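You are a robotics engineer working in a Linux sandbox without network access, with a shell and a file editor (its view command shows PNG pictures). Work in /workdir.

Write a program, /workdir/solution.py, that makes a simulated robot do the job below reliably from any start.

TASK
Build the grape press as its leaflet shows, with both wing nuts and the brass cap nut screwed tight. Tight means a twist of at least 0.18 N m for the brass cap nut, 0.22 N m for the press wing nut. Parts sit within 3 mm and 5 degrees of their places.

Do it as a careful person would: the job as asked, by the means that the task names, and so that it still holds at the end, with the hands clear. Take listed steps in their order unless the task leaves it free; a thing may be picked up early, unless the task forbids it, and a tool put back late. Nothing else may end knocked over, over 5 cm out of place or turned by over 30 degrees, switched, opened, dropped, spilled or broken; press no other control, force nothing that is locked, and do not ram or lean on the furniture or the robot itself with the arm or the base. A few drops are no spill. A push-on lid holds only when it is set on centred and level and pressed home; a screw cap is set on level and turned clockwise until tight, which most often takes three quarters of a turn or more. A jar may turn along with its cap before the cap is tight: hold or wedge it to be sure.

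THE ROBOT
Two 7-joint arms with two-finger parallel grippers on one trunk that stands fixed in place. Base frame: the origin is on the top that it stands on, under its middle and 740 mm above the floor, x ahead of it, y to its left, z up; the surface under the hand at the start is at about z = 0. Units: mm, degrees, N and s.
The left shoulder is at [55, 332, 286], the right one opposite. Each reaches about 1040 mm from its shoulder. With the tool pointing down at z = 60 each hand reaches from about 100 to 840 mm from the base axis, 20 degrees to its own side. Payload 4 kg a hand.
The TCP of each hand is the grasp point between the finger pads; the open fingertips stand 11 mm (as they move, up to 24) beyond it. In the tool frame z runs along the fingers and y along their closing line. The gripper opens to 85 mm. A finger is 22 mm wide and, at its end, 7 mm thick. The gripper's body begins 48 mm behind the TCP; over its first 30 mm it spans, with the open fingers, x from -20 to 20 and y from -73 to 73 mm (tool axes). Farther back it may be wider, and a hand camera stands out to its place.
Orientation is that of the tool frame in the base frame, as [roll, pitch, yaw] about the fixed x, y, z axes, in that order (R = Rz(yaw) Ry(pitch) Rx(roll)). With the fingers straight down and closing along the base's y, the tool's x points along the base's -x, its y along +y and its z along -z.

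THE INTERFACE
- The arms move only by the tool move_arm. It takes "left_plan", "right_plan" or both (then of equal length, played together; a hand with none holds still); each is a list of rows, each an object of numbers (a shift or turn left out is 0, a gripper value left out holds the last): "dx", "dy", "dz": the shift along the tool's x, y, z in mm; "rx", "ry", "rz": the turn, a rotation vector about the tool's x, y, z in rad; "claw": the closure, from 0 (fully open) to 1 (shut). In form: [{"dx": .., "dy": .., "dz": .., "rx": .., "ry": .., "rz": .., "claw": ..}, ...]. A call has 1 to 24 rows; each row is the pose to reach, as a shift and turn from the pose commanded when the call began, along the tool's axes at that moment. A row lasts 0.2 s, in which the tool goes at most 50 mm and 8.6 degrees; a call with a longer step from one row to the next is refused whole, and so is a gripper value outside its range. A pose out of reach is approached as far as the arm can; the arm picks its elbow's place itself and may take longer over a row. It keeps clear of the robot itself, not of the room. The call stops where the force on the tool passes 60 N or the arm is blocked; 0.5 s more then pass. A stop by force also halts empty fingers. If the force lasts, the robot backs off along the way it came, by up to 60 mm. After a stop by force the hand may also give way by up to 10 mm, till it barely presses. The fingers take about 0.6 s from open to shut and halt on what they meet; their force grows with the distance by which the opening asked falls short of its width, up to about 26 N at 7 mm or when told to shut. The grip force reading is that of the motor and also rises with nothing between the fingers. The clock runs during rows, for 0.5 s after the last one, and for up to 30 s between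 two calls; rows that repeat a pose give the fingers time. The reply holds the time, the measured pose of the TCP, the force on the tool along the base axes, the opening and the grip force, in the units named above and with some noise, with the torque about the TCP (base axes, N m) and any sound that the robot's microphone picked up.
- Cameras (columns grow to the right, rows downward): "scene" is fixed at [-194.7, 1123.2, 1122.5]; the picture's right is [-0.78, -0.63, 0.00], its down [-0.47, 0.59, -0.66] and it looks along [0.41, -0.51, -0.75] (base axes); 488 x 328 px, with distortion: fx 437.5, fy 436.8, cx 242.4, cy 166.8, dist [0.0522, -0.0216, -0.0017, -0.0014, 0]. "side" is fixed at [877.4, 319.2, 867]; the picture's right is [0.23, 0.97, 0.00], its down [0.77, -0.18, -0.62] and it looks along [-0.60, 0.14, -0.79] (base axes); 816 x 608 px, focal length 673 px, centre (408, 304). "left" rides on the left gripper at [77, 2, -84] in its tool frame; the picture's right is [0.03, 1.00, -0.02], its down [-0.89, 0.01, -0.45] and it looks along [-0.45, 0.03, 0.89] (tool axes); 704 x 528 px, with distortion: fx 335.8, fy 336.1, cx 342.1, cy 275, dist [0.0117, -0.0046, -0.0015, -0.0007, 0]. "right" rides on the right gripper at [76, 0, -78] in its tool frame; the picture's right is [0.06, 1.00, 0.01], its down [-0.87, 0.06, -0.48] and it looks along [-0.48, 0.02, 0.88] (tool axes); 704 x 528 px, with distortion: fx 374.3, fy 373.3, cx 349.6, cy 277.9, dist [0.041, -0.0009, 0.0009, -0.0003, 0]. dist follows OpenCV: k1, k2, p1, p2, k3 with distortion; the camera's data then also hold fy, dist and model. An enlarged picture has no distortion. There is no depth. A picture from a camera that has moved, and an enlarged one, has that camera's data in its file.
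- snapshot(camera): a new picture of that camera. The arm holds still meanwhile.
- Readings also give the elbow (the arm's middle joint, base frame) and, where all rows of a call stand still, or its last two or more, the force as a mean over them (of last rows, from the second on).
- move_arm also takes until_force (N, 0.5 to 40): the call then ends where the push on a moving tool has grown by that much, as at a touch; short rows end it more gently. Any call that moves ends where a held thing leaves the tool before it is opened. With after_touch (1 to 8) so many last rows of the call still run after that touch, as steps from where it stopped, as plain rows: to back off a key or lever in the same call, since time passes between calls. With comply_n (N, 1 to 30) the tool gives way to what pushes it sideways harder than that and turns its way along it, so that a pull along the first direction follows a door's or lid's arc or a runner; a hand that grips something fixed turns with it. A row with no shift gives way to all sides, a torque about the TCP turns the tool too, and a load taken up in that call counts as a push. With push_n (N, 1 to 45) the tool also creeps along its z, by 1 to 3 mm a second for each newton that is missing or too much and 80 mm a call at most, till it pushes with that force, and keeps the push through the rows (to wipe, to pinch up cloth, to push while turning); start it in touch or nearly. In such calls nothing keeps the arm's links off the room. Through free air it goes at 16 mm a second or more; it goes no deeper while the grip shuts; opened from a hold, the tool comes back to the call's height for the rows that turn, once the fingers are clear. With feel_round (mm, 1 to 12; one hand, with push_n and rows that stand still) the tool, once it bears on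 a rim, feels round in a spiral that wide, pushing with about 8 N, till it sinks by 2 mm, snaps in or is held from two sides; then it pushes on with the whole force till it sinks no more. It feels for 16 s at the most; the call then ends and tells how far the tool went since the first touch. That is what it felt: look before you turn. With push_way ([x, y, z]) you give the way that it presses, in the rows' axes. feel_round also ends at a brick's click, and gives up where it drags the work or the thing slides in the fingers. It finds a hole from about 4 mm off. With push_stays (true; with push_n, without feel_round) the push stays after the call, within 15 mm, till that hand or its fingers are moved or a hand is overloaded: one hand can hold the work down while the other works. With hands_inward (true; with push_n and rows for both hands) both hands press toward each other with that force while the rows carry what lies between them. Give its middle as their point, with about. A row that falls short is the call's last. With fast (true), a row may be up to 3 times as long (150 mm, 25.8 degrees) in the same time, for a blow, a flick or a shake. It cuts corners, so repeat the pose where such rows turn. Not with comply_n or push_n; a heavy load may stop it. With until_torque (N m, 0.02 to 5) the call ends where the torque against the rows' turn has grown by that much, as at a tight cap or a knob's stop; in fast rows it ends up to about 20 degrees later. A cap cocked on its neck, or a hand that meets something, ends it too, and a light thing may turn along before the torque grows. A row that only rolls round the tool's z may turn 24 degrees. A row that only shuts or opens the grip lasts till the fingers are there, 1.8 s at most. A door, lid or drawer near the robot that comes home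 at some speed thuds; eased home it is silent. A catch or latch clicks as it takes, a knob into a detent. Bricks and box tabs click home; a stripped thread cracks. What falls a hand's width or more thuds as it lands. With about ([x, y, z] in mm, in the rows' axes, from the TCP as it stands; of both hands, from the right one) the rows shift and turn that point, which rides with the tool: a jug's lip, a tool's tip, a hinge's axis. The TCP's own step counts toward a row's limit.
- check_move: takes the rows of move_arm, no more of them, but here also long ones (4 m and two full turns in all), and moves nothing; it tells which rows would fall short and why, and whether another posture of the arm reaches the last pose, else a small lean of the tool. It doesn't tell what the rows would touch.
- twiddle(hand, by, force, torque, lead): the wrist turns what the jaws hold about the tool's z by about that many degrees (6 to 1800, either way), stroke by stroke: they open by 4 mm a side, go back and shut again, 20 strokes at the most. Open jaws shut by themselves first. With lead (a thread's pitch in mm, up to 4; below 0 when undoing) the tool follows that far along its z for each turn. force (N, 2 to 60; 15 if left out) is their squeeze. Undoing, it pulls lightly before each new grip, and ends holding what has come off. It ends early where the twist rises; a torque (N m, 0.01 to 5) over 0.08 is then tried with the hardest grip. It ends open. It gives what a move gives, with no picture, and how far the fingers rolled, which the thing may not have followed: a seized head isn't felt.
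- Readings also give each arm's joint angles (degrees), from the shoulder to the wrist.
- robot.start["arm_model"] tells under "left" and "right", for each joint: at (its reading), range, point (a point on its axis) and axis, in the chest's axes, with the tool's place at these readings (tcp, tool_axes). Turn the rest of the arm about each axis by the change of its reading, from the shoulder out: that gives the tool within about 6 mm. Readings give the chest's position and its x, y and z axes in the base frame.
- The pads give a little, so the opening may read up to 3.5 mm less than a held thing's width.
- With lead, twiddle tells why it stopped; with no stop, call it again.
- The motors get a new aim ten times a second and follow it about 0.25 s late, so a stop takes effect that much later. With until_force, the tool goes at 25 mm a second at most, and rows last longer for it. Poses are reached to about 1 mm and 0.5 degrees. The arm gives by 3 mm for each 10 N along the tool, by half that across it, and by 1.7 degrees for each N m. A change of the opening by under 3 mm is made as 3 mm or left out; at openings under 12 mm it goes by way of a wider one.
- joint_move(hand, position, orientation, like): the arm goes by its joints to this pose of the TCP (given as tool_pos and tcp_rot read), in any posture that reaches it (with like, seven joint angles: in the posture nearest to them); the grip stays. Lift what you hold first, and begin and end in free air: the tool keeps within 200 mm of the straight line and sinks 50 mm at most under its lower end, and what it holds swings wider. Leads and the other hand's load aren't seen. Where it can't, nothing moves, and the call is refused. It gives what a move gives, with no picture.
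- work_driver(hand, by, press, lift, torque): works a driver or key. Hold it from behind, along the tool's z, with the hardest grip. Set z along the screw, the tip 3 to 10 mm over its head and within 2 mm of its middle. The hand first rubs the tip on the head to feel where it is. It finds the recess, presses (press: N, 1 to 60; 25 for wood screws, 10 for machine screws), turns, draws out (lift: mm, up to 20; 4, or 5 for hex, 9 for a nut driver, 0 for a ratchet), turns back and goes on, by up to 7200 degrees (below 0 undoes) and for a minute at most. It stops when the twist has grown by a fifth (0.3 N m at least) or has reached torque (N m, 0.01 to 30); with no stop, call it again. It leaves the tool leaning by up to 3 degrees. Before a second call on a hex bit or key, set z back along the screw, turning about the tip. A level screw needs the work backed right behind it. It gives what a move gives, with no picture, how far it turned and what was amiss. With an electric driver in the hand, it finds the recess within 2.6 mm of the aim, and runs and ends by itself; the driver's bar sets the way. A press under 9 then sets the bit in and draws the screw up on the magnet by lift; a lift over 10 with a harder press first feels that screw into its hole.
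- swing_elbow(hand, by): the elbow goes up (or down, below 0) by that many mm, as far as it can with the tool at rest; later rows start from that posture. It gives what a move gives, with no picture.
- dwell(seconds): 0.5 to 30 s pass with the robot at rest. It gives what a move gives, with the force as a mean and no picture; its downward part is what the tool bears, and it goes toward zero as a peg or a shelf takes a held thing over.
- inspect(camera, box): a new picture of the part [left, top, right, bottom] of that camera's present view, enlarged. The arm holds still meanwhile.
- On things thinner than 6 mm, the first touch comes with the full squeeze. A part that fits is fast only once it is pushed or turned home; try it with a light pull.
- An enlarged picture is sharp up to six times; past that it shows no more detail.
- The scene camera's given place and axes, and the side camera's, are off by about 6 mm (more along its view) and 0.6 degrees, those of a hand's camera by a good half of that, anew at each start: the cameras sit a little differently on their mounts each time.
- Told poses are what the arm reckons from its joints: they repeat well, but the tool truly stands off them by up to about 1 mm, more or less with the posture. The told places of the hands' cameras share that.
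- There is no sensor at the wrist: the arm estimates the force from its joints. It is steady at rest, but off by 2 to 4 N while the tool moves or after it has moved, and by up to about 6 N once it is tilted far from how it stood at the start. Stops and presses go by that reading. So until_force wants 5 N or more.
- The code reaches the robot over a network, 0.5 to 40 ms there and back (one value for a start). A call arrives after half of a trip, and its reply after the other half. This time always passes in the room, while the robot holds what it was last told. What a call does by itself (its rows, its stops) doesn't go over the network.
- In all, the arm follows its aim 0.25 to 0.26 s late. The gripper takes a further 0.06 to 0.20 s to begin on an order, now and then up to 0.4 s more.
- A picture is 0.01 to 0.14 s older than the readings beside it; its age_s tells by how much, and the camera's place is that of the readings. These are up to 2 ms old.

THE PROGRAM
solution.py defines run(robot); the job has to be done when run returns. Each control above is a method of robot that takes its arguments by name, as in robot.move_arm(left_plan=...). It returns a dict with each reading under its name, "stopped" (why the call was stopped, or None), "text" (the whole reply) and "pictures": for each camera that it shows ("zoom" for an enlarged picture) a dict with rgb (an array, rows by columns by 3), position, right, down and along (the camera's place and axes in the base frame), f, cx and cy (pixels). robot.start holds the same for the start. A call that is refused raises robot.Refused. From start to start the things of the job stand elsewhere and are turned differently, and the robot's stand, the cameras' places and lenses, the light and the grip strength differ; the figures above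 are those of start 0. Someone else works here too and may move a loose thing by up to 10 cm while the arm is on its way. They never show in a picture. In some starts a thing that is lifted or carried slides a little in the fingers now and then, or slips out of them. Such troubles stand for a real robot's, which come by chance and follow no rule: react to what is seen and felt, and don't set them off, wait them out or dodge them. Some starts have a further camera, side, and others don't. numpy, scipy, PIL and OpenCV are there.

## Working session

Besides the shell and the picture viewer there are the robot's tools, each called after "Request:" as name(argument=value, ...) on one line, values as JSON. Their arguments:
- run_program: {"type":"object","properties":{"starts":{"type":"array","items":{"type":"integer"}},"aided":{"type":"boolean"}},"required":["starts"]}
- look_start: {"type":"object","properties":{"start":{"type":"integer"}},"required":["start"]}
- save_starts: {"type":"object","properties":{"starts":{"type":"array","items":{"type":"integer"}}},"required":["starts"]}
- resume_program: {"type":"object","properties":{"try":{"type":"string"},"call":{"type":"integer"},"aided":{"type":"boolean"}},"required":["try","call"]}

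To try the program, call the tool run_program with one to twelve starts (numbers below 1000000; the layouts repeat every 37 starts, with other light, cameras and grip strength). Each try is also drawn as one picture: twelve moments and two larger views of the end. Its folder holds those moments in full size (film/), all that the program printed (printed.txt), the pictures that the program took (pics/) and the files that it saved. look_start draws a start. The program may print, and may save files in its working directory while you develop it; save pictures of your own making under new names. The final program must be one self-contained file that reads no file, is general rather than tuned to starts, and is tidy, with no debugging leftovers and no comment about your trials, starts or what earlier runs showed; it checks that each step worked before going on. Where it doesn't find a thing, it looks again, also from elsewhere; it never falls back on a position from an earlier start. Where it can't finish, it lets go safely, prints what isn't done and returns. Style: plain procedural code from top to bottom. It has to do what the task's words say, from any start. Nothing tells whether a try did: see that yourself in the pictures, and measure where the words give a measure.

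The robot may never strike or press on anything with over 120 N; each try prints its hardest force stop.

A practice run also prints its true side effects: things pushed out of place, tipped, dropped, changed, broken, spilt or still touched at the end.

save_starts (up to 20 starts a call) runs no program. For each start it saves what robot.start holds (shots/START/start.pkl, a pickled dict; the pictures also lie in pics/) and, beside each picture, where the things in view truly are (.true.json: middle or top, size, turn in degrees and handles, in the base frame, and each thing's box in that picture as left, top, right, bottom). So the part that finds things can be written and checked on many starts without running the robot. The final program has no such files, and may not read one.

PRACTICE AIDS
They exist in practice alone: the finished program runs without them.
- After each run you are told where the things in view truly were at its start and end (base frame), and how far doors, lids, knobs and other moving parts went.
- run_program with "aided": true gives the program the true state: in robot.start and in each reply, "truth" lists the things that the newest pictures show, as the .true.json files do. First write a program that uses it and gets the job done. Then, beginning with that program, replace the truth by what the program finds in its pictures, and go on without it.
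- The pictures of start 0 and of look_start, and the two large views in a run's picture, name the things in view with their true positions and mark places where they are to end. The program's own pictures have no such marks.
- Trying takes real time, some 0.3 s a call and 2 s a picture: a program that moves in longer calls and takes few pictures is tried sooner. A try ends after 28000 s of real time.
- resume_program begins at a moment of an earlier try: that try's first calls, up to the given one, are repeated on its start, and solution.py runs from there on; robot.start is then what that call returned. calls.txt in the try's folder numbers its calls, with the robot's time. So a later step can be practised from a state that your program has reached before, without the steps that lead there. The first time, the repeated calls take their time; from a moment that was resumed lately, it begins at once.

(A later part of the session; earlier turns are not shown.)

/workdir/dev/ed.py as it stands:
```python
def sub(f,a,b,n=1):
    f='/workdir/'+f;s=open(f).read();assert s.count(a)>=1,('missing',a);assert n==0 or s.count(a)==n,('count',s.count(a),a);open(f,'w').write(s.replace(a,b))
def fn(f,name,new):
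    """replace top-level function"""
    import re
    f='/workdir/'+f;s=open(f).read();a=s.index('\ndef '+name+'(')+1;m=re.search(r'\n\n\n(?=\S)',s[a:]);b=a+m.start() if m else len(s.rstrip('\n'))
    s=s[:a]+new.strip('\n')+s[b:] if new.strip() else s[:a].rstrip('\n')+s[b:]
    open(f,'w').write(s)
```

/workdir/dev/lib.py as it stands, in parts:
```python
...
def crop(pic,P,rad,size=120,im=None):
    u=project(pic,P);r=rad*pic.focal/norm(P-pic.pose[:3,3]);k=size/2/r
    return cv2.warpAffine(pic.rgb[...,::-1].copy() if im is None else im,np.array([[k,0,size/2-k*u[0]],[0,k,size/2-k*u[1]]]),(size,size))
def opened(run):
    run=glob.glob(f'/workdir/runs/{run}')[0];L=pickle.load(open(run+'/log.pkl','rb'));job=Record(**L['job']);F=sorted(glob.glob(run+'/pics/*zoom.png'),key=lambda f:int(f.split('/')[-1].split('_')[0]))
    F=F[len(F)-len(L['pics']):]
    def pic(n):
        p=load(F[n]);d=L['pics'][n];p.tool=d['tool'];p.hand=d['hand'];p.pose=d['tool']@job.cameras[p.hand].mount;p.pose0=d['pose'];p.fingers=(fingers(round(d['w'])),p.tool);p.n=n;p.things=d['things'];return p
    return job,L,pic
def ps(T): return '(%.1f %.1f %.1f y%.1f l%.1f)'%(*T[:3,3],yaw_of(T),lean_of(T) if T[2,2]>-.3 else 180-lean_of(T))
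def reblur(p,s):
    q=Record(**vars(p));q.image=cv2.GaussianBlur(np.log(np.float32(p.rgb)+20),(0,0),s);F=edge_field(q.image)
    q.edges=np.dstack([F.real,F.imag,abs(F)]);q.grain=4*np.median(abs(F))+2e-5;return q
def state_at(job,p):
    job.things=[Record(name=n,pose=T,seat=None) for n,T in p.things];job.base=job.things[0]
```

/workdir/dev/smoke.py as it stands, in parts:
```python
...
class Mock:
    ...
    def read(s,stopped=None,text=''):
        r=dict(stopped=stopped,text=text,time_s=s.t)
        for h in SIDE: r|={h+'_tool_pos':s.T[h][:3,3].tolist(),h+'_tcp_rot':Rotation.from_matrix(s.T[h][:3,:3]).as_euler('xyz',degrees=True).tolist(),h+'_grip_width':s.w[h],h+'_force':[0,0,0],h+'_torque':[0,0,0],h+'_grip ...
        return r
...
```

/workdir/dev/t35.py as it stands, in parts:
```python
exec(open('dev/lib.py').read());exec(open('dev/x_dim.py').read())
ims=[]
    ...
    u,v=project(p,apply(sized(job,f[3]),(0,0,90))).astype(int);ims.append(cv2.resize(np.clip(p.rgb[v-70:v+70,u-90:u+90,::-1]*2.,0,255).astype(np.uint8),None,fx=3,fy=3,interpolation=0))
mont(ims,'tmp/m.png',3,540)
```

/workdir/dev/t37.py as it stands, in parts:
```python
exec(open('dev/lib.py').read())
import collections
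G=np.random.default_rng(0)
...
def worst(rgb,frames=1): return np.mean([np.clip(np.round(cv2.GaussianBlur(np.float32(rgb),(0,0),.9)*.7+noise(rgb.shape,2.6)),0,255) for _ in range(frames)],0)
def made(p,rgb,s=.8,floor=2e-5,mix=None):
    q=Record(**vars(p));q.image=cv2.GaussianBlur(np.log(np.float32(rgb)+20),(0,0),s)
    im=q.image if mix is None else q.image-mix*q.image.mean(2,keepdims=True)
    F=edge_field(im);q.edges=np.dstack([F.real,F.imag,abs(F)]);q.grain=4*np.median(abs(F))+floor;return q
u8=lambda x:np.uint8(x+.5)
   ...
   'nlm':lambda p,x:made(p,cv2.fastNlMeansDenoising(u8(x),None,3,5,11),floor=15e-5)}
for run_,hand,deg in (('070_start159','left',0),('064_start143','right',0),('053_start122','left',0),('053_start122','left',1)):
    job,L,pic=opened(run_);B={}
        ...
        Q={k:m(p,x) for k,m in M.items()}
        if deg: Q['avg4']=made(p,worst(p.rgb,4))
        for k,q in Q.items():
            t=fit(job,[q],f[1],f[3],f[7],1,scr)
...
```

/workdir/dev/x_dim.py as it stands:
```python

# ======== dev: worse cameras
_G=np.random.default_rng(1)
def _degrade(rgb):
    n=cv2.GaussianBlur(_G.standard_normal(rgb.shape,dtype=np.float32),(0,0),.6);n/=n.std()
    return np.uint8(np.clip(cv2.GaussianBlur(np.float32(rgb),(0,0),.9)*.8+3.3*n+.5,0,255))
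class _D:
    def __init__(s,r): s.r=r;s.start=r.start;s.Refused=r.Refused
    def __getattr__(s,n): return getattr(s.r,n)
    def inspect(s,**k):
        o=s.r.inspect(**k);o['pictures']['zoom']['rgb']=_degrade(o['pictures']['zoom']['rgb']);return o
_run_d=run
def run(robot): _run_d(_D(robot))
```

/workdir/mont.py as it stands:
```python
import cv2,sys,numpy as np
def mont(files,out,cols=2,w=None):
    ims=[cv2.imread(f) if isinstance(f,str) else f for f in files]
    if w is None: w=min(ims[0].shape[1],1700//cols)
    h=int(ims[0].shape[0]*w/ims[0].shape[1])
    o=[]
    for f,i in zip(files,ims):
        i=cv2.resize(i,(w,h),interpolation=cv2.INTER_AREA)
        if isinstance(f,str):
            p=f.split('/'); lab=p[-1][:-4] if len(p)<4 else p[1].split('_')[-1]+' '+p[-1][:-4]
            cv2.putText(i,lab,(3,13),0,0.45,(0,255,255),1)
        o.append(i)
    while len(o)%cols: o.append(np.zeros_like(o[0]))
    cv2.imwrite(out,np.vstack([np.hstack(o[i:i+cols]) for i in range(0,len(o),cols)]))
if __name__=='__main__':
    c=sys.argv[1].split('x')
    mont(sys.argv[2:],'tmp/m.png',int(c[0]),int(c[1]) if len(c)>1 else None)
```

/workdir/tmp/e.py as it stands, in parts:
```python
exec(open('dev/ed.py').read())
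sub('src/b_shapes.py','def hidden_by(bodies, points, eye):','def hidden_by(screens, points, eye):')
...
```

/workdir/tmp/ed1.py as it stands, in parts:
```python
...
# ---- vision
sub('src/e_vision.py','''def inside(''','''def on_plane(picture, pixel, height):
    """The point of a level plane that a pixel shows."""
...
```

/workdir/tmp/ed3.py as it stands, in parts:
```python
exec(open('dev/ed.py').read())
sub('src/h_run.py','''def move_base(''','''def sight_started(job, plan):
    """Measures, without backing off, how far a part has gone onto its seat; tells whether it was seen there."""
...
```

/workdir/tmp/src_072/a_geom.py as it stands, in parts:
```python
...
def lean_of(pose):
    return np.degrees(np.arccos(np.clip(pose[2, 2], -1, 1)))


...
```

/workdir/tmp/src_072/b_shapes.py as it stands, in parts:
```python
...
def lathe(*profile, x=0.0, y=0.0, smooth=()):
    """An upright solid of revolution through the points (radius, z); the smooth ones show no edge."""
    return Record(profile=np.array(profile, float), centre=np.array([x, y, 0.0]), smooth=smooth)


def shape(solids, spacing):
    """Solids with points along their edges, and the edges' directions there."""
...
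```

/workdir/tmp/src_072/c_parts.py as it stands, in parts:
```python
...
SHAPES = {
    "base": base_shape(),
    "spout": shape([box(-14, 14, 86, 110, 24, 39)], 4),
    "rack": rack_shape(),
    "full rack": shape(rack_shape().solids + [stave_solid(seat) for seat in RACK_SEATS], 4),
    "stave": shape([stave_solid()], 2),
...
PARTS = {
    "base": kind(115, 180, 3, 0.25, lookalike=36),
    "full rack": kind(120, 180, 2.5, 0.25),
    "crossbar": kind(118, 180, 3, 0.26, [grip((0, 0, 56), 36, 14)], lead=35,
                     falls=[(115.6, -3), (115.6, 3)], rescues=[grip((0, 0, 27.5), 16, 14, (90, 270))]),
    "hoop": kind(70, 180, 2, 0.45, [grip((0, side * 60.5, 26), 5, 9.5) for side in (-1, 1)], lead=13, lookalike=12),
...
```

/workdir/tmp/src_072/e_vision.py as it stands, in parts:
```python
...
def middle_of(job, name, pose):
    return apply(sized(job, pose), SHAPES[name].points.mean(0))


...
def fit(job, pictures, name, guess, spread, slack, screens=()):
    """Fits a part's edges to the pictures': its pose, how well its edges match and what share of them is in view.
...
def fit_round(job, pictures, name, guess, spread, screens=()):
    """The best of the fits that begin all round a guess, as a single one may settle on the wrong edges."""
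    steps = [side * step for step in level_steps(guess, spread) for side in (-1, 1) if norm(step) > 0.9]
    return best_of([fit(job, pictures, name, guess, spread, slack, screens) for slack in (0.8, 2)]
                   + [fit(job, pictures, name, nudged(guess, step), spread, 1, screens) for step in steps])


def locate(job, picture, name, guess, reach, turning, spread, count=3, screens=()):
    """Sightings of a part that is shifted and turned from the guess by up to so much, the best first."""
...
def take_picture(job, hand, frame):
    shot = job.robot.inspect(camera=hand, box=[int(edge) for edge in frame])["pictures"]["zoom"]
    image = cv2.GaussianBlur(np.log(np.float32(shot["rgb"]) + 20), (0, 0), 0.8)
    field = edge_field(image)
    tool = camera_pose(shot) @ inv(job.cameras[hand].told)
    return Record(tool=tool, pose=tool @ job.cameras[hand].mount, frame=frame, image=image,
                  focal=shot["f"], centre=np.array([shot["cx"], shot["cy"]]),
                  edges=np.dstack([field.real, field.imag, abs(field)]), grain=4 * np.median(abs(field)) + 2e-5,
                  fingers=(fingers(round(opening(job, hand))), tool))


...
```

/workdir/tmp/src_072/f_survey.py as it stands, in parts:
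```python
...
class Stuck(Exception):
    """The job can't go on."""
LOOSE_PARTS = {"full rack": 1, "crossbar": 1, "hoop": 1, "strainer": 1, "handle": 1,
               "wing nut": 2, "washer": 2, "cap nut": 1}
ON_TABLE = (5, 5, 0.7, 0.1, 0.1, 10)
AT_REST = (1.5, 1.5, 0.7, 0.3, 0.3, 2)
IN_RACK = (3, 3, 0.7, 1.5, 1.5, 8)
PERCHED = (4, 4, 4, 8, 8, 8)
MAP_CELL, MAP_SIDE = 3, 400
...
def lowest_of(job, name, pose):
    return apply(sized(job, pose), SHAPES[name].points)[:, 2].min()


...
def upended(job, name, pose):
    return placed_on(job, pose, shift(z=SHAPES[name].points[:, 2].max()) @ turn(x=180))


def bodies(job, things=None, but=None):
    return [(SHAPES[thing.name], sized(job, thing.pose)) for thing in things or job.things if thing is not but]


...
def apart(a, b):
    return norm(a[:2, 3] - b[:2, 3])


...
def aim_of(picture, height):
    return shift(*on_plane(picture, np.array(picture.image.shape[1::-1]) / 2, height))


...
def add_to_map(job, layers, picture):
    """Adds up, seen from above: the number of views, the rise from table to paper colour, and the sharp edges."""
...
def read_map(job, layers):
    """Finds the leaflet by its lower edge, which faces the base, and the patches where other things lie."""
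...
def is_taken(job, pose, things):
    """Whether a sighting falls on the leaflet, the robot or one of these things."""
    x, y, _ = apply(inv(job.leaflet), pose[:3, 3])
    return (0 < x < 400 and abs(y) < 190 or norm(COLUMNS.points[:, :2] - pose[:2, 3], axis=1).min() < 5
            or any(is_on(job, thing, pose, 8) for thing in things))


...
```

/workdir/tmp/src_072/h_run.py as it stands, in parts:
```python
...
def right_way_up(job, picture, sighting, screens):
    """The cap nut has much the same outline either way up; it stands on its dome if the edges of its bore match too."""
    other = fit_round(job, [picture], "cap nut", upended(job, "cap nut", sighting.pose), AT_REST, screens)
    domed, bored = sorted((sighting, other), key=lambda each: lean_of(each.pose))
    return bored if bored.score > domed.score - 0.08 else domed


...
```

```bash
cd /workdir && python3 - <<'E'
s=open('dev/t37.py').read()
a=s.index("M={");b=s.index("for run_,hand,deg")
s=s[:a]+'''def nl(h,t,w,floor,mix=None): return lambda p,x:made(p,cv2.fastNlMeansDenoising(u8(x),None,h,t,w),floor=floor*1e-5,mix=mix)
M={'base':lambda p,x:made(p,x),**{str(a):nl(*a) for a in((2,5,11,15),(3,5,11,15),(4,5,11,15),(3,5,11,8),(3,3,11,15),(3,7,15,15),(3,5,21,15))}}
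x=G.integers(0,255,(525,704,3),np.uint8)
for a in((3,5,11),(3,7,15),(3,5,21)):
    t=time.process_time();cv2.fastNlMeansDenoising(x,None,*a);print(a,time.process_time()-t)
'''+s[b:].replace("%-9s","%-15s").replace("        if deg: Q['avg4']=made(p,worst(p.rgb,4))\n","").replace("('064_start143','right',0),","")
open('dev/t38.py','w').write(s)
E
python3 dev/t38.py
```

```text
(3, 5, 11) 0.1735229610000001
(3, 7, 15) 0.31355939099999997
(3, 5, 21) 0.6379802970000001
070_start159 0
  base            stave T 0.38/0.46 F 0.15/0.20 e 0.25 | base T 0.41/0.43 F 0.35/0.45 e 0.05 |
  (2, 5, 11, 15)  stave T 0.51/0.56 F 0.16/0.21 e 0.26 | base T 0.43/0.46 F 0.35/0.43 e 0.04 |
  (3, 5, 11, 15)  stave T 0.52/0.58 F 0.17/0.23 e 0.25 | base T 0.43/0.46 F 0.37/0.46 e 0.04 |
  (4, 5, 11, 15)  stave T 0.50/0.56 F 0.16/0.23 e 0.24 | base T 0.43/0.45 F 0.37/0.47 e 0.06 |
  (3, 5, 11, 8)   stave T 0.53/0.58 F 0.17/0.23 e 0.25 | base T 0.43/0.46 F 0.37/0.47 e 0.04 |
  (3, 3, 11, 15)  stave T 0.51/0.56 F 0.16/0.21 e 0.24 | base T 0.43/0.46 F 0.36/0.45 e 0.05 |
  (3, 7, 15, 15)  stave T 0.51/0.58 F 0.16/0.23 e 0.25 | base T 0.44/0.46 F 0.38/0.48 e 0.03 |
  (3, 5, 21, 15)  stave T 0.51/0.57 F 0.16/0.22 e 0.23 | base T 0.43/0.46 F 0.37/0.47 e 0.05 |
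053_start122 0
  base            stave T 0.56/0.59 F 0.17/0.24 e 0.13 | base T 0.56/0.57 F 0.43/0.56 e 0.07 |
  (2, 5, 11, 15)  stave T 0.56/0.61 F 0.18/0.23 e 0.13 | base T 0.57/0.57 F 0.44/0.57 e 0.07 |
  (3, 5, 11, 15)  stave T 0.55/0.59 F 0.17/0.23 e 0.12 | base T 0.56/0.57 F 0.44/0.56 e 0.07 |
  (4, 5, 11, 15)  stave T 0.54/0.57 F 0.17/0.23 e 0.12 | base T 0.56/0.56 F 0.43/0.56 e 0.06 |
  (3, 5, 11, 8)   stave T 0.56/0.60 F 0.18/0.23 e 0.12 | base T 0.57/0.57 F 0.44/0.57 e 0.07 |
  (3, 3, 11, 15)  stave T 0.56/0.60 F 0.17/0.23 e 0.12 | base T 0.56/0.57 F 0.44/0.56 e 0.07 |
  (3, 7, 15, 15)  stave T 0.54/0.59 F 0.17/0.23 e 0.12 | base T 0.57/0.57 F 0.44/0.57 e 0.07 |
  (3, 5, 21, 15)  stave T 0.54/0.59 F 0.17/0.23 e 0.11 | base T 0.56/0.57 F 0.44/0.57 e 0.07 |
053_start122 1
  base            stave T 0.23/0.31 F 0.11/0.15 e 0.14 | base T 0.37/0.39 F 0.23/0.24 e 0.06 |
  (2, 5, 11, 15)  stave T 0.37/0.44 F 0.13/0.19 e 0.13 | base T 0.45/0.45 F 0.26/0.27 e 0.06 |
  (3, 5, 11, 15)  stave T 0.41/0.48 F 0.14/0.20 e 0.13 | base T 0.46/0.47 F 0.37/0.46 e 0.07 |
  (4, 5, 11, 15)  stave T 0.38/0.47 F 0.14/0.20 e 0.17 | base T 0.45/0.45 F 0.36/0.46 e 0.08 |
  (3, 5, 11, 8)   stave T 0.43/0.49 F 0.14/0.21 e 0.13 | base T 0.47/0.47 F 0.37/0.46 e 0.07 |
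  (3, 3, 11, 15)  stave T 0.37/0.45 F 0.14/0.20 e 0.14 | base T 0.45/0.46 F 0.26/0.26 e 0.07 |
  (3, 7, 15, 15)  stave T 0.39/0.48 F 0.15/0.20 e 0.14 | base T 0.48/0.48 F 0.38/0.48 e 0.06 |
  (3, 5, 21, 15)  stave T 0.39/0.48 F 0.15/0.20 e 0.15 | base T 0.46/0.47 F 0.38/0.48 e 0.07 |
```

```bash
cd /workdir && python3 - <<'E'
exec(open('dev/ed.py').read())
sub('src/e_vision.py','''    image = cv2.GaussianBlur(np.log(np.float32(shot["rgb"]) + 20), (0, 0), 0.8)
''','''    rgb = cv2.fastNlMeansDenoising(np.ascontiguousarray(shot["rgb"], np.uint8), None, 3, 5, 11)
    image = cv2.GaussianBlur(np.log(np.float32(rgb) + 20), (0, 0), 0.8)
''')
sub('src/e_vision.py','grain=4 * np.median(abs(field)) + 2e-5','grain=4 * np.median(abs(field)) + 1e-4')
E
cat >> dev/lib.py <<'E'
def denoised(p):
    q=Record(**vars(p));q.rgb=cv2.fastNlMeansDenoising(p.rgb,None,3,5,11);q=reblur(q,.8);q.grain+=8e-5;return q
_G=np.random.default_rng(0)
def worst(p):
    n=cv2.GaussianBlur(np.float32(_G.standard_normal(p.rgb.shape)*.447+_G.standard_normal((*p.rgb.shape[:2],1))*.894),(0,0),.6)
    q=Record(**vars(p));q.rgb=np.uint8(np.clip(cv2.GaussianBlur(np.float32(p.rgb),(0,0),.9)*.7+n/n.std()*2.5+.5,0,255));return reblur(q,.8)
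E
cat > dev/t39.py <<'E'
exec(open('dev/lib.py').read())
import collections
for arg in sys.argv[1:]:
    run_,deg=arg.split(':');job,L,pic=opened(run_)
    N=sorted({f[0] for f in L['fits'] if f[1]=='cap nut' and f[0]<60})
    T=L['pics'][N[-1]+1]['things'];job.base.pose=T[0][1];out=[]
    for mode in (lambda p:p,denoised):
        layers=np.zeros((3,MAP_SIDE,MAP_SIDE),complex);tr=collections.defaultdict(float);fa=collections.defaultdict(list)
        for n in N:
            p=mode(worst(pic(n)) if deg=='1' else pic(n));add_to_map(job,layers,p)
            for name in LOOSE_PARTS:
                count,share=(6,.95) if PARTS[name].radius<65 else (2,.6)
                for s in locate(job,p,name,aim_of(p,job.base.pose[2,3]),330,180,ON_TABLE,count):
                    if s.share<share: continue
                    k=[i for i,(m,P) in enumerate(T) if m in name and apart(P,s.pose)<12]
                    if k: tr[k[0]]=max(tr[k[0]],s.score)
                    else: fa[name].append(s)
        read_map(job,layers)
        o=[]
        for name in LOOSE_PARTS:
            big=[Record(name=m,pose=P) for m,P in T if m in('base','rack') or m in PARTS and list(PARTS).index(m)<=list(PARTS).index(name)]
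            o.append('%s %d/%d'%(name[:4],100*min(tr[i] for i,(m,P) in enumerate(T) if m in name),100*max([s.score for s in fa[name] if not is_taken(job,s.pose,big) and apart(s.pose,job.base.pose)<540]+[0])))
        print(arg[-5:],*o,ps(job.leaflet),len(job.clutter),flush=True)
E
(python3 dev/t39.py 070_start159:0 070_start162:0 070_start162:1 064_start143:0 064_start137:0 > tmp/a.txt & python3 dev/t39.py 053_start120:0 053_start122:0 053_start122:1 070_start161:0 070_start167:0 > tmp/b.txt; wait); cat tmp/a.txt tmp/b.txt
```

```text
159:0 full 37/11 cros 45/23 hoop 67/12 stra 71/19 hand 42/24 wing 28/20 wash 53/23 cap  47/26 (621.2 162.0 -2.3 y-14.0 l0.0) 2543
159:0 full 42/11 cros 52/23 hoop 70/13 stra 73/21 hand 43/25 wing 28/22 wash 56/26 cap  51/26 (621.2 162.0 -2.3 y-14.0 l0.0) 2475
162:0 full 47/15 cros 56/7 hoop 70/6 stra 70/14 hand 44/16 wing 49/20 wash 66/35 cap  75/30 (590.2 -13.8 -4.8 y-12.0 l0.0) 2532
162:0 full 51/15 cros 58/7 hoop 73/7 stra 71/12 hand 46/16 wing 49/22 wash 67/35 cap  78/31 (590.8 -10.9 -4.8 y-12.0 l0.0) 2432
162:1 full 32/14 cros 44/6 hoop 55/7 stra 63/10 hand 39/20 wing 41/22 wash 61/28 cap  56/26 (590.2 -13.8 -4.8 y-12.0 l0.0) 2422
162:1 full 41/15 cros 51/6 hoop 67/0 stra 66/11 hand 40/16 wing 43/21 wash 62/32 cap  69/29 (590.2 -13.8 -4.8 y-12.0 l0.0) 2162
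143:0 full 52/9 cros 65/15 hoop 80/8 stra 70/24 hand 48/16 wing 53/23 wash 64/36 cap  66/27 (565.8 -161.1 -5.9 y-10.0 l0.0) 2457
143:0 full 55/9 cros 65/16 hoop 80/9 stra 70/24 hand 49/18 wing 53/24 wash 65/37 cap  68/30 (565.8 -161.1 -5.9 y-10.0 l0.0) 2321
137:0 full 53/15 cros 56/22 hoop 73/6 stra 71/26 hand 49/13 wing 42/28 wash 65/32 cap  73/23 (486.1 458.2 -3.9 y10.0 l0.0) 1343
137:0 full 55/15 cros 57/22 hoop 74/7 stra 71/27 hand 49/14 wing 42/29 wash 66/32 cap  73/24 (486.1 458.2 -3.9 y10.0 l0.0) 1346
120:0 full 40/9 cros 51/18 hoop 79/3 stra 67/31 hand 46/13 wing 37/18 wash 57/26 cap  61/21 (468.9 436.2 -1.1 y12.0 l0.0) 2418
120:0 full 47/9 cros 54/19 hoop 82/5 stra 68/33 hand 47/13 wing 38/23 wash 62/27 cap  64/22 (468.9 436.2 -1.1 y12.0 l0.0) 2313
122:0 full 51/15 cros 61/21 hoop 73/0 stra 72/21 hand 40/14 wing 39/21 wash 62/36 cap  60/26 (635.0 214.5 -3.3 y-14.0 l0.0) 1481
122:0 full 52/15 cros 62/21 hoop 74/0 stra 73/22 hand 40/14 wing 40/21 wash 62/38 cap  60/27 (635.0 214.5 -3.3 y-14.0 l0.0) 1450
122:1 full 31/13 cros 45/20 hoop 65/5 stra 65/16 hand 35/14 wing 32/20 wash 54/27 cap  39/27 (635.0 214.5 -3.3 y-14.0 l0.0) 1572
122:1 full 39/14 cros 54/21 hoop 70/8 stra 71/19 hand 38/15 wing 32/21 wash 58/33 cap  47/27 (635.0 214.5 -3.3 y-14.0 l0.0) 1414
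161:0 full 51/16 cros 51/17 hoop 72/9 stra 68/28 hand 44/16 wing 46/23 wash 64/35 cap  74/23 (665.3 289.2 0.1 y-8.0 l0.0) 2031
161:0 full 53/16 cros 53/18 hoop 78/9 stra 69/28 hand 45/17 wing 46/23 wash 64/37 cap  75/24 (665.3 289.2 0.1 y-8.0 l0.0) 2021
167:0 full 45/10 cros 58/8 hoop 67/9 stra 71/22 hand 39/20 wing 45/20 wash 67/23 cap  54/25 (544.8 -74.9 -2.4 y8.0 l0.0) 1908
167:0 full 50/10 cros 62/9 hoop 73/11 stra 71/22 hand 41/21 wing 46/20 wash 68/24 cap  56/26 (544.8 -74.9 -2.4 y8.0 l0.0) 1903
```

```bash
cd /workdir && diff -r tmp/src_072 src; cat > dev/t40.py <<'E'
exec(open('dev/lib.py').read())
import collections
R=collections.defaultdict(list);W=[]
for run_ in sys.argv[1:]:
    job,L,pic=opened(run_);B={}
    for f in L['fits']:
        if f[0]>50 and (f[0] not in B or f[4]>B[f[0]][4]): B[f[0]]=f
    for i,f in enumerate(B.values()):
        if f[1] in('stave','base','wing nut') and i%4 and f[4]>.4: continue
        p=pic(f[0]);state_at(job,p);q=denoised(p)
        scr=bodies(job,[t for t in job.things if not(t.name==f[1] and apart(t.pose,f[3])<20)])
        a,b=(fit(job,[x],f[1],f[3],f[7],1,scr) for x in(p,q))
        if a.share>.3: R[f[1],a.score>PARTS[f[1]].sure].append((a.score,b.score-a.score,norm(middle_of(job,f[1],a.pose)-middle_of(job,f[1],b.pose))))
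        if f[1]=='cap nut' and L['pics'][f[0]]['w']>80 and f[4]>.45 and f[3][2,3]<40 and abs(f[3][2,2])>.9:
            o=[]
            for x,s in((p,a),(q,b)):
                d,bo=sorted((s,fit_round(job,[x],'cap nut',upended(job,'cap nut',s.pose),AT_REST,scr)),key=lambda e:lean_of(e.pose));o.append(bo.score-d.score)
            W.append('%s %.2f>%.2f'%(run_[-3:],*o))
for k in sorted(R):
    A=np.array(R[k]);print(*k,len(A),'old %.2f  change %.2f %.2f %.2f  moved %.2f %.2f'%(A[:,0].mean(),A[:,1].min(),A[:,1].mean(),A[:,1].max(),A[:,2].mean(),A[:,2].max()))
print(*W,sep=' | ')
E
(python3 dev/t40.py 070_start162 070_start167 053_start121 064_start143 > tmp/a.txt & python3 dev/t40.py 070_start170 064_start137 053_start120 070_start166 > tmp/b.txt; wait); cat tmp/a.txt tmp/b.txt
```

```text
diff -r tmp/src_072/e_vision.py src/e_vision.py
208c208,209
<     image = cv2.GaussianBlur(np.log(np.float32(shot["rgb"]) + 20), (0, 0), 0.8)
---
>     rgb = cv2.fastNlMeansDenoising(np.ascontiguousarray(shot["rgb"], np.uint8), None, 3, 5, 11)
>     image = cv2.GaussianBlur(np.log(np.float32(rgb) + 20), (0, 0), 0.8)
213c214
<                   edges=np.dstack([field.real, field.imag, abs(field)]), grain=4 * np.median(abs(field)) + 2e-5,
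---
>                   edges=np.dstack([field.real, field.imag, abs(field)]), grain=4 * np.median(abs(field)) + 1e-4,
base True 11 old 0.49  change 0.01 0.03 0.05  moved 0.01 0.02
cap nut False 8 old 0.04  change -0.01 -0.00 0.02  moved 0.24 0.90
cap nut True 40 old 0.67  change -0.00 0.06 0.21  moved 0.03 0.14
crossbar True 21 old 0.47  change 0.00 0.02 0.03  moved 0.05 0.64
handle False 5 old 0.02  change -0.01 0.00 0.02  moved 0.28 0.44
handle True 24 old 0.50  change -0.00 0.02 0.07  moved 0.05 0.34
hoop True 20 old 0.64  change -0.03 0.04 0.11  moved 0.03 0.16
stave False 2 old 0.27  change 0.04 0.07 0.10  moved 0.15 0.26
stave True 48 old 0.54  change -0.01 0.07 0.24  moved 0.12 1.41
washer True 40 old 0.72  change -0.01 0.03 0.09  moved 0.01 0.09
wing nut True 41 old 0.66  change -0.01 0.06 0.11  moved 0.02 0.10
162 -0.42>-0.43 | 167 -0.46>-0.51 | 167 -0.57>-0.61 | 167 -0.35>-0.39 | 121 -0.30>-0.32 | 121 -0.06>-0.09 | 143 -0.28>-0.33
base True 10 old 0.53  change 0.00 0.02 0.05  moved 0.01 0.03
cap nut True 29 old 0.75  change -0.02 0.04 0.15  moved 0.02 0.09
crossbar False 5 old 0.05  change -0.01 -0.00 0.00  moved 0.22 0.36
crossbar True 32 old 0.52  change -0.01 0.02 0.03  moved 0.02 0.13
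handle True 16 old 0.50  change -0.01 0.02 0.08  moved 0.02 0.05
hoop False 11 old 0.08  change -0.01 -0.00 0.02  moved 0.68 4.11
hoop True 38 old 0.69  change 0.01 0.03 0.12  moved 0.02 0.05
stave True 39 old 0.57  change 0.01 0.06 0.15  moved 0.07 0.65
strainer True 1 old 0.58  change 0.05 0.05 0.05  moved 0.01 0.01
washer True 43 old 0.74  change -0.04 0.02 0.06  moved 0.02 0.12
wing nut True 42 old 0.69  change -0.02 0.04 0.12  moved 0.02 0.07
170 -0.36>-0.38 | 137 -0.41>-0.42 | 137 -0.34>-0.34 | 120 -0.43>-0.46 | 120 -0.32>-0.35 | 166 -0.34>-0.37 | 166 -0.34>-0.35
```

```bash
cd /workdir && cat > dev/t41.py <<'E'
exec(open('dev/lib.py').read())
W=[]
for run_ in sorted(sum((glob.glob(f'runs/{r}_*/log.pkl') for r in ('041','047','048','049','050','053','054','064','070')),[])):
    try: job,L,pic=opened(run_[5:-8])
    except Exception as e: print(run_,e);continue
    B={}
    for f in L['fits']:
        if f[0]>45 and f[1]=='cap nut' and (f[0] not in B or f[4]>B[f[0]][4]): B[f[0]]=f
    for f in B.values():
        d=L['pics'][f[0]]
        if f[4]>.4 and f[3][2,3]<40 and abs(f[3][2,2])>.9 and d['w']>80 and norm((d['tool']-f[3])[:3,3])<130:
            q=denoised(pic(f[0]));s=fit_round(job,[q],'cap nut',f[3],AT_REST)
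            dm,bo=sorted((s,fit_round(job,[q],'cap nut',upended(job,'cap nut',s.pose),AT_REST)),key=lambda e:lean_of(e.pose))
            im=crop(q,middle_of(job,'cap nut',f[3]),22,130);cv2.putText(im,'%.2f %.2f %s'%(bo.score-dm.score,dm.score,run_[:-8].split('start')[1]),(2,12),0,.42,(0,255,255),1);W.append((bo.score-dm.score,im))
W.sort(key=lambda w:-w[0]);print(len(W));mont([w[1] for w in W[:24]],'tmp/m.png',8,130)
E
python3 dev/t41.py
```

```text
104
```

View /workdir/tmp/m.png

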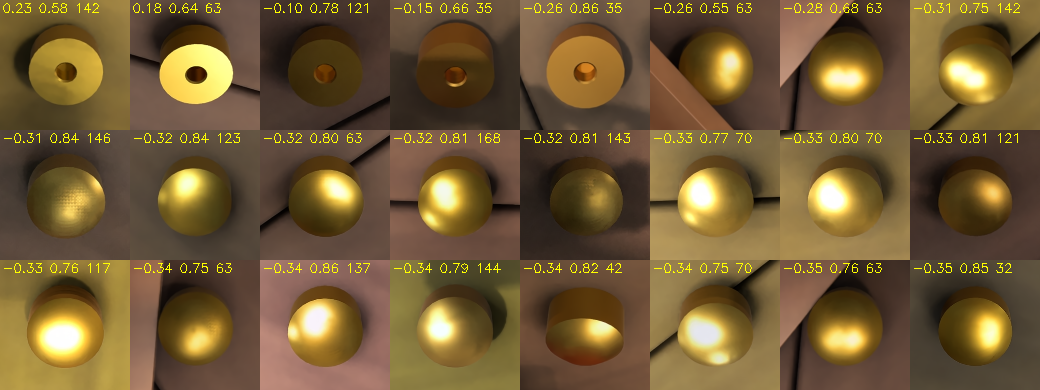

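```bash
cd /workdir && python3 - <<'E'
s=open('dev/t41.py').read()
a=s.index("            dm,bo=");
s=s[:a]+'''            o=[]
            for sp in (AT_REST,IN_RACK,ON_TABLE,PERCHED):
                dm,bo=sorted((s,fit_round(job,[q],'cap nut',upended(job,'cap nut',s.pose),sp)),key=lambda e:lean_of(e.pose));o.append(bo.score-dm.score)
            W.append((np.array(o),run_[5:-8],round(lowest_of(job,'cap nut',s.pose)-job.base.pose[2,3],1),round(lean_of(s.pose)),round(lean_of(bo.pose))))
W.sort(key=lambda w:-w[0].max())
for w in W[:10]: print(*w)
'''
open('dev/t42.py','w').write(s)
E
python3 dev/t42.py
```

```text
[ 0.23  0.22  0.24 -0.  ] 064_start142 -2.1 180 180
[0.18 0.18 0.22 0.  ] 048_start63 -1.8 180 180
[-0.15 -0.09 -0.14  0.18] 047_start35 2.8 2 180
[-0.1  -0.11 -0.11  0.14] 053_start121 1.3 0 180
[-0.26 -0.27 -0.24  0.04] 047_start35 3.8 0 180
[-0.37 -0.3  -0.33 -0.03] 041_start19 -0.8 0 180
[-0.41 -0.36 -0.35 -0.03] 048_start46 -2.0 0 180
[-0.33 -0.34 -0.34 -0.04] 048_start70 -0.4 0 179
[-0.52 -0.33 -0.32 -0.05] 070_start167 -1.9 0 180
[-0.26 -0.26 -0.26 -0.05] 048_start63 -1.4 0 180
```

```bash
cd /workdir && python3 - <<'E'
s=open('dev/t41.py').read()
a=s.index("            dm,bo=");
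s=s[:a].replace("W=[]","W=[];SHAPES['bore']=shape([lathe((0,.1),(3.9,0))],1)")+'''            dn=s.pose if lean_of(s.pose)>90 else upended(job,'cap nut',s.pose)
            bo=fit_round(job,[q],'cap nut',dn,PERCHED)
            W.append((np.array([fit_round(job,[q],'bore',dn,ON_TABLE).score,fit(job,[q],'bore',bo.pose,AT_REST,.5).score]),run_[5:-8]))
W.sort(key=lambda w:-w[0].max())
for w in W[:10]: print(*w)
'''
open('dev/t42.py','w').write(s)
E
python3 dev/t42.py
```

```text
[0.94 0.94] 048_start63
[0.79 0.78] 053_start121
[0.74 0.75] 047_start35
[0.72 0.72] 064_start142
[0.65 0.16] 054_start133
[0.55 0.49] 047_start35
[0.45 0.02] 041_start27
[0.44 0.44] 064_start142
[0.43 0.04] 070_start167
[0.43 0.04] 070_start163
```

```bash
cd /workdir && python3 - <<'E'
exec(open('dev/ed.py').read())
sub('src/h_run.py','domed.score - 0.08','domed.score - 0.18')
s=open('dev/x_dim.py').read()
a=s.index("def _degrade");b=s.index("class _D")
s=s[:a]+'''def _degrade(rgb):
    n=cv2.GaussianBlur(_G.standard_normal(rgb.shape,dtype=np.float32)*.447+_G.standard_normal((*rgb.shape[:2],1),dtype=np.float32)*.894,(0,0),.6);n/=n.std()
    return np.uint8(np.clip(cv2.GaussianBlur(np.float32(rgb),(0,0),.8)*.75+2.2*n+.5,0,255))
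_se1=search;_G_=Record(s=0)
def search(*a):
    _G_.s+=1
    if _G_.s>8: raise Stuck('dev: too many searches')
    return _se1(*a)
'''+s[b:]
open('dev/x_dim.py','w').write(s)
E
./mk.sh dev/x_dim.py dev/x_log.py
```

```text
1927 solution.py
```

Request:
run_program(starts=[183,184,186,188,189,190])

```text
start 183: the program ran to its end; ended at 1573 s after 768 calls; force stops 0; side effects: none; picture: runs/075_start183/film.png
truly, at the start (base frame, mm): grape press base middle [356.0, 39.0, 92.0], turned -85.0 degrees; strainer disc middle [111.0, -69.0, 8.0], turned 69.0 degrees; oak stave middle [468.0, 176.0, 55.0], turned 165.0 degrees; oak stave middle [478.0, 216.0, 55.0], turned 165.0 degrees; oak stave middle [489.0, 255.0, 55.0], turned 165.0 degrees; oak stave middle [500.0, 295.0, 55.0], turned 165.0 degrees; oak stave middle [497.0, 319.0, 55.0], turned 167.0 degrees; oak stave middle [530.0, 178.0, 55.0], turned 167.0 degrees; oak stave middle [541.0, 199.0, 55.0], turned 167.0 degrees; oak stave middle [552.0, 238.0, 55.0], turned 165.0 degrees; oak stave middle [562.0, 278.0, 55.0], turned -15.0 degrees; oak stave middle [573.0, 318.0, 55.0], turned 165.0 degrees; basket hoop middle [425.0, -228.0, 12.0], turned -99.0 degrees; press crossbar middle [308.0, 306.0, 46.0], turned 166.0 degrees; spindle handle middle [503.0, -30.0, 3.0], turned 76.0 degrees; thick washer middle [200.0, -234.0, 0.0], turned 155.0 degrees
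truly, at the end (base frame, mm): grape press base middle [356.0, 39.0, 92.0], turned -85.0 degrees; strainer disc middle [368.0, 40.0, 37.0], turned 93.0 degrees; oak stave middle [312.0, 52.0, 75.0], turned 78.0 degrees; oak stave middle [395.0, 89.0, 75.0], turned 149.0 degrees; oak stave middle [404.0, -3.0, 75.0], turned 41.0 degrees; oak stave middle [361.0, 96.0, 75.0], turned 6.0 degrees; oak stave middle [422.0, 27.0, 75.0], turned -103.0 degrees; oak stave middle [315.0, 17.0, 75.0], turned 113.0 degrees; oak stave middle [372.0, -17.0, 75.0], turned -175.0 degrees; oak stave middle [419.0, 62.0, 75.0], turned 113.0 degrees; oak stave middle [338.0, -9.0, 75.0], turned -31.0 degrees; oak stave middle [329.0, 82.0, 75.0], turned -139.0 degrees; basket hoop middle [367.0, 40.0, 127.0], turned 95.0 degrees; press crossbar middle [367.0, 40.0, 158.0], turned 95.0 degrees; spindle handle middle [367.0, 40.0, 193.0], turned 95.0 degrees; thick washer middle [375.0, -60.0, 172.0], turned -144.0 degrees

start 184: the program ran to its end; ended at 1920 s after 894 calls; force stops 0; side effects: none; picture: runs/075_start184/film.png
truly, at the start (base frame, mm): grape press base middle [268.0, 93.0, 87.0], turned 152.0 degrees; strainer disc middle [181.0, -163.0, 2.0], turned -99.0 degrees; oak stave middle [256.0, 362.0, 50.0], turned 91.0 degrees; oak stave middle [298.0, 363.0, 50.0], turned -92.0 degrees; oak stave middle [340.0, 364.0, 50.0], turned 91.0 degrees; oak stave middle [381.0, 364.0, 50.0], turned 91.0 degrees; oak stave middle [423.0, 365.0, 50.0], turned 91.0 degrees; oak stave middle [257.0, 297.0, 50.0], turned 91.0 degrees; oak stave middle [299.0, 297.0, 50.0], turned 91.0 degrees; oak stave middle [341.0, 298.0, 50.0], turned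 91.0 degrees; oak stave middle [382.0, 298.0, 50.0], turned 91.0 degrees; oak stave middle [424.0, 299.0, 50.0], turned 91.0 degrees; basket hoop middle [435.0, -163.0, 7.0], turned 153.0 degrees; press crossbar middle [643.0, 337.0, 40.0], turned 27.0 degrees; spindle handle middle [503.0, -14.0, -3.0], turned -175.0 degrees; thick washer middle [276.0, -121.0, -6.0], turned 119.0 degrees
truly, at the end (base frame, mm): grape press base middle [266.0, 93.0, 87.0], turned 151.0 degrees; strainer disc middle [262.0, 82.0, 32.0], turned 23.0 degrees; oak stave middle [211.0, 111.0, 70.0], turned 61.0 degrees; oak stave middle [312.0, 56.0, 70.0], turned 61.0 degrees; oak stave middle [303.0, 123.0, 70.0], turned -47.0 degrees; oak stave middle [285.0, 32.0, 70.0], turned -155.0 degrees; oak stave middle [251.0, 27.0, 70.0], turned 169.0 degrees; oak stave middle [237.0, 134.0, 70.0], turned 25.0 degrees; oak stave middle [272.0, 139.0, 70.0], turned -11.0 degrees; oak stave middle [219.0, 44.0, 70.0], turned 134.0 degrees; oak stave middle [204.0, 76.0, 70.0], turned 97.0 degrees; oak stave middle [319.0, 91.0, 70.0], turned -83.0 degrees; basket hoop middle [261.0, 83.0, 123.0], turned 150.0 degrees; press crossbar middle [261.0, 84.0, 155.0], turned -29.0 degrees; spindle handle middle [261.0, 83.0, 190.0], turned 152.0 degrees; thick washer middle [173.0, 132.0, 169.0], turned 66.0 degrees

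start 186: the program ran to its end; ended at 1654 s after 762 calls; force stops 0; side effects: none; picture: runs/075_start186/film.png
truly, at the start (base frame, mm): grape press base middle [365.0, 41.0, 88.0], turned -122.0 degrees; strainer disc middle [104.0, 116.0, 7.0], turned -154.0 degrees; oak stave middle [661.0, 360.0, 53.0], turned -62.0 degrees; oak stave middle [625.0, 342.0, 53.0], turned -62.0 degrees; oak stave middle [590.0, 323.0, 53.0], turned 117.0 degrees; oak stave middle [555.0, 305.0, 53.0], turned -62.0 degrees; oak stave middle [520.0, 287.0, 53.0], turned -62.0 degrees; oak stave middle [632.0, 415.0, 53.0], turned -62.0 degrees; oak stave middle [597.0, 397.0, 53.0], turned 118.0 degrees; oak stave middle [562.0, 379.0, 53.0], turned -62.0 degrees; oak stave middle [526.0, 360.0, 53.0], turned -64.0 degrees; oak stave middle [491.0, 342.0, 53.0], turned -62.0 degrees; basket hoop middle [499.0, -228.0, 12.0], turned 96.0 degrees; press crossbar middle [302.0, 303.0, 44.0], turned -10.0 degrees; spindle handle middle [547.0, 94.0, 3.0], turned 103.0 degrees; thick washer middle [356.0, -105.0, 0.0], turned 32.0 degrees
truly, at the end (base frame, mm): grape press base middle [365.0, 41.0, 88.0], turned -122.0 degrees; strainer disc middle [373.0, 35.0, 36.0], turned 15.0 degrees; oak stave middle [320.0, 48.0, 72.0], turned 77.0 degrees; oak stave middle [402.0, 82.0, 72.0], turned 148.0 degrees; oak stave middle [322.0, 15.0, 72.0], turned 112.0 degrees; oak stave middle [369.0, 90.0, 72.0], turned -175.0 degrees; oak stave middle [345.0, -11.0, 72.0], turned -32.0 degrees; oak stave middle [424.0, 56.0, 72.0], turned 113.0 degrees; oak stave middle [409.0, -6.0, 72.0], turned -139.0 degrees; oak stave middle [426.0, 22.0, 72.0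], turned 76.0 degrees; oak stave middle [378.0, -19.0, 72.0], turned 4.0 degrees; oak stave middle [338.0, 77.0, 72.0], turned -139.0 degrees; basket hoop middle [374.0, 35.0, 122.0], turned -119.0 degrees; press crossbar middle [374.0, 35.0, 152.0], turned 58.0 degrees; spindle handle middle [373.0, 35.0, 186.0], turned 58.0 degrees; thick washer middle [424.0, 117.0, 166.0], turned 2.0 degrees

start 188: the program ran to its end; ended at 1948 s after 880 calls; force stops 0; side effects: none; picture: runs/075_start188/film.png
truly, at the start (base frame, mm): grape press base middle [296.0, -35.0, 90.0], turned -96.0 degrees; strainer disc middle [530.0, -290.0, 10.0], turned -76.0 degrees; oak stave middle [447.0, 252.0, 55.0], turned -52.0 degrees; oak stave middle [479.0, 275.0, 55.0], turned -57.0 degrees; oak stave middle [511.0, 298.0, 55.0], turned 126.0 degrees; oak stave middle [558.0, 329.0, 55.0], turned 126.0 degrees; oak stave middle [575.0, 344.0, 55.0], turned 126.0 degrees; oak stave middle [483.0, 201.0, 55.0], turned 126.0 degrees; oak stave middle [515.0, 225.0, 55.0], turned 126.0 degrees; oak stave middle [547.0, 248.0, 55.0], turned 126.0 degrees; oak stave middle [579.0, 271.0, 55.0], turned 126.0 degrees; oak stave middle [611.0, 294.0, 55.0], turned 126.0 degrees; basket hoop middle [61.0, -156.0, 14.0], turned 180.0 degrees; press crossbar middle [241.0, 192.0, 46.0], turned -149.0 degrees; spindle handle middle [411.0, -166.0, 6.0], turned -142.0 degrees; thick washer middle [256.0, -437.0, 3.0], turned -169.0 degrees
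truly, at the end (base frame, mm): grape press base middle [296.0, -35.0, 90.0], turned -96.0 degrees; strainer disc middle [306.0, -36.0, 38.0], turned -62.0 degrees; oak stave middle [252.0, -48.0, 74.0], turned 103.0 degrees; oak stave middle [359.0, -24.0, 74.0], turned -78.0 degrees; oak stave middle [342.0, 5.0, 74.0], turned 138.0 degrees; oak stave middle [311.0, 17.0, 74.0], turned -6.0 degrees; oak stave middle [355.0, -58.0, 74.0], turned 66.0 degrees; oak stave middle [278.0, 11.0, 74.0], turned 30.0 degrees; oak stave middle [255.0, -14.0, 74.0], turned -114.0 degrees; oak stave middle [333.0, -83.0, 74.0], turned 30.0 degrees; oak stave middle [270.0, -77.0, 74.0], turned 139.0 degrees; oak stave middle [300.0, -90.0, 74.0], turned -6.0 degrees; basket hoop middle [306.0, -36.0, 124.0], turned 84.0 degrees; press crossbar middle [305.0, -36.0, 154.0], turned -96.0 degrees; spindle handle middle [305.0, -36.0, 187.0], turned -97.0 degrees; thick washer middle [296.0, -131.0, 168.0], turned -32.0 degrees

start 189: the program ran to its end; ended at 1925 s after 883 calls; force stops 0; side effects: none; picture: runs/075_start189/film.png
truly, at the start (base frame, mm): grape press base middle [345.0, 48.0, 102.0], turned -72.0 degrees; strainer disc middle [287.0, -111.0, 13.0], turned 69.0 degrees; oak stave middle [264.0, 299.0, 63.0], turned 98.0 degrees; oak stave middle [308.0, 305.0, 63.0], turned 98.0 degrees; oak stave middle [351.0, 311.0, 63.0], turned 98.0 degrees; oak stave middle [395.0, 318.0, 63.0], turned 98.0 degrees; oak stave middle [419.0, 308.0, 63.0], turned 97.0 degrees; oak stave middle [274.0, 231.0, 63.0], turned -83.0 degrees; oak stave middle [317.0, 237.0, 63.0], turned 98.0 degrees; oak stave middle [361.0, 243.0,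 63.0], turned 98.0 degrees; oak stave middle [404.0, 249.0, 63.0], turned 97.0 degrees; oak stave middle [448.0, 255.0, 63.0], turned 98.0 degrees; basket hoop middle [490.0, -150.0, 17.0], turned -68.0 degrees; press crossbar middle [596.0, 298.0, 53.0], turned 94.0 degrees; spindle handle middle [509.0, 0.0, 7.0], turned 125.0 degrees; thick washer middle [257.0, -233.0, 4.0], turned -111.0 degrees
truly, at the end (base frame, mm): grape press base middle [345.0, 48.0, 102.0], turned -72.0 degrees; strainer disc middle [355.0, 51.0, 44.0], turned 127.0 degrees; oak stave middle [295.0, 51.0, 84.0], turned -90.0 degrees; oak stave middle [336.0, -7.0, 84.0], turned 162.0 degrees; oak stave middle [405.0, 16.0, 84.0], turned -126.0 degrees; oak stave middle [337.0, 109.0, 84.0], turned 17.0 degrees; oak stave middle [405.0, 87.0, 84.0], turned 126.0 degrees; oak stave middle [417.0, 50.0, 84.0], turned -90.0 degrees; oak stave middle [374.0, 108.0, 84.0], turned -18.0 degrees; oak stave middle [306.0, 87.0, 84.0], turned 54.0 degrees; oak stave middle [375.0, -7.0, 84.0], turned -162.0 degrees; oak stave middle [306.0, 15.0, 84.0], turned -54.0 degrees; basket hoop middle [355.0, 51.0, 140.0], turned 108.0 degrees; press crossbar middle [354.0, 52.0, 173.0], turned 108.0 degrees; spindle handle middle [355.0, 51.0, 210.0], turned 108.0 degrees; thick washer middle [388.0, -50.0, 188.0], turned -144.0 degrees

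start 190: the program ran to its end; ended at 1595 s after 751 calls; force stops 0; side effects: none; picture: runs/075_start190/film.png
truly, at the start (base frame, mm): grape press base middle [447.0, -102.0, 94.0], turned -125.0 degrees; strainer disc middle [656.0, -200.0, 9.0], turned -160.0 degrees; oak stave middle [332.0, 158.0, 57.0], turned -78.0 degrees; oak stave middle [291.0, 150.0, 57.0], turned 105.0 degrees; oak stave middle [250.0, 142.0, 57.0], turned -77.0 degrees; oak stave middle [210.0, 133.0, 57.0], turned -78.0 degrees; oak stave middle [169.0, 125.0, 57.0], turned -78.0 degrees; oak stave middle [318.0, 222.0, 57.0], turned -78.0 degrees; oak stave middle [278.0, 214.0, 57.0], turned -78.0 degrees; oak stave middle [237.0, 205.0, 57.0], turned -78.0 degrees; oak stave middle [196.0, 197.0, 57.0], turned -78.0 degrees; oak stave middle [156.0, 189.0, 57.0], turned -78.0 degrees; basket hoop middle [663.0, 102.0, 14.0], turned 3.0 degrees; press crossbar middle [196.0, -136.0, 47.0], turned -72.0 degrees; spindle handle middle [446.0, 142.0, 4.0], turned -150.0 degrees; thick washer middle [635.0, -16.0, 1.0], turned -108.0 degrees
truly, at the end (base frame, mm): grape press base middle [447.0, -102.0, 94.0], turned -125.0 degrees; strainer disc middle [455.0, -107.0, 39.0], turned -175.0 degrees; oak stave middle [401.0, -126.0, 76.0], turned 108.0 degrees; oak stave middle [401.0, -92.0, 76.0], turned 73.0 degrees; oak stave middle [456.0, -165.0, 76.0], turned -179.0 degrees; oak stave middle [509.0, -89.0, 76.0], turned -71.0 degrees; oak stave middle [489.0, -154.0, 76.0], turned -143.0 degrees; oak stave middle [488.0, -60.0, 76.0], turned 145.0 degrees; oak stave middle [422.0, -155.0, 76.0], turned -35.0 degrees; oak stave middle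 [421.0, -62.0, 76.0], turned -143.0 degrees; oak stave middle [454.0, -50.0, 76.0], turned -179.0 degrees; oak stave middle [510.0, -125.0, 76.0], turned 72.0 degrees; basket hoop middle [456.0, -108.0, 129.0], turned 55.0 degrees; press crossbar middle [454.0, -108.0, 161.0], turned 55.0 degrees; spindle handle middle [454.0, -109.0, 196.0], turned -125.0 degrees; thick washer middle [513.0, -25.0, 175.0], turned 117.0 degrees
```

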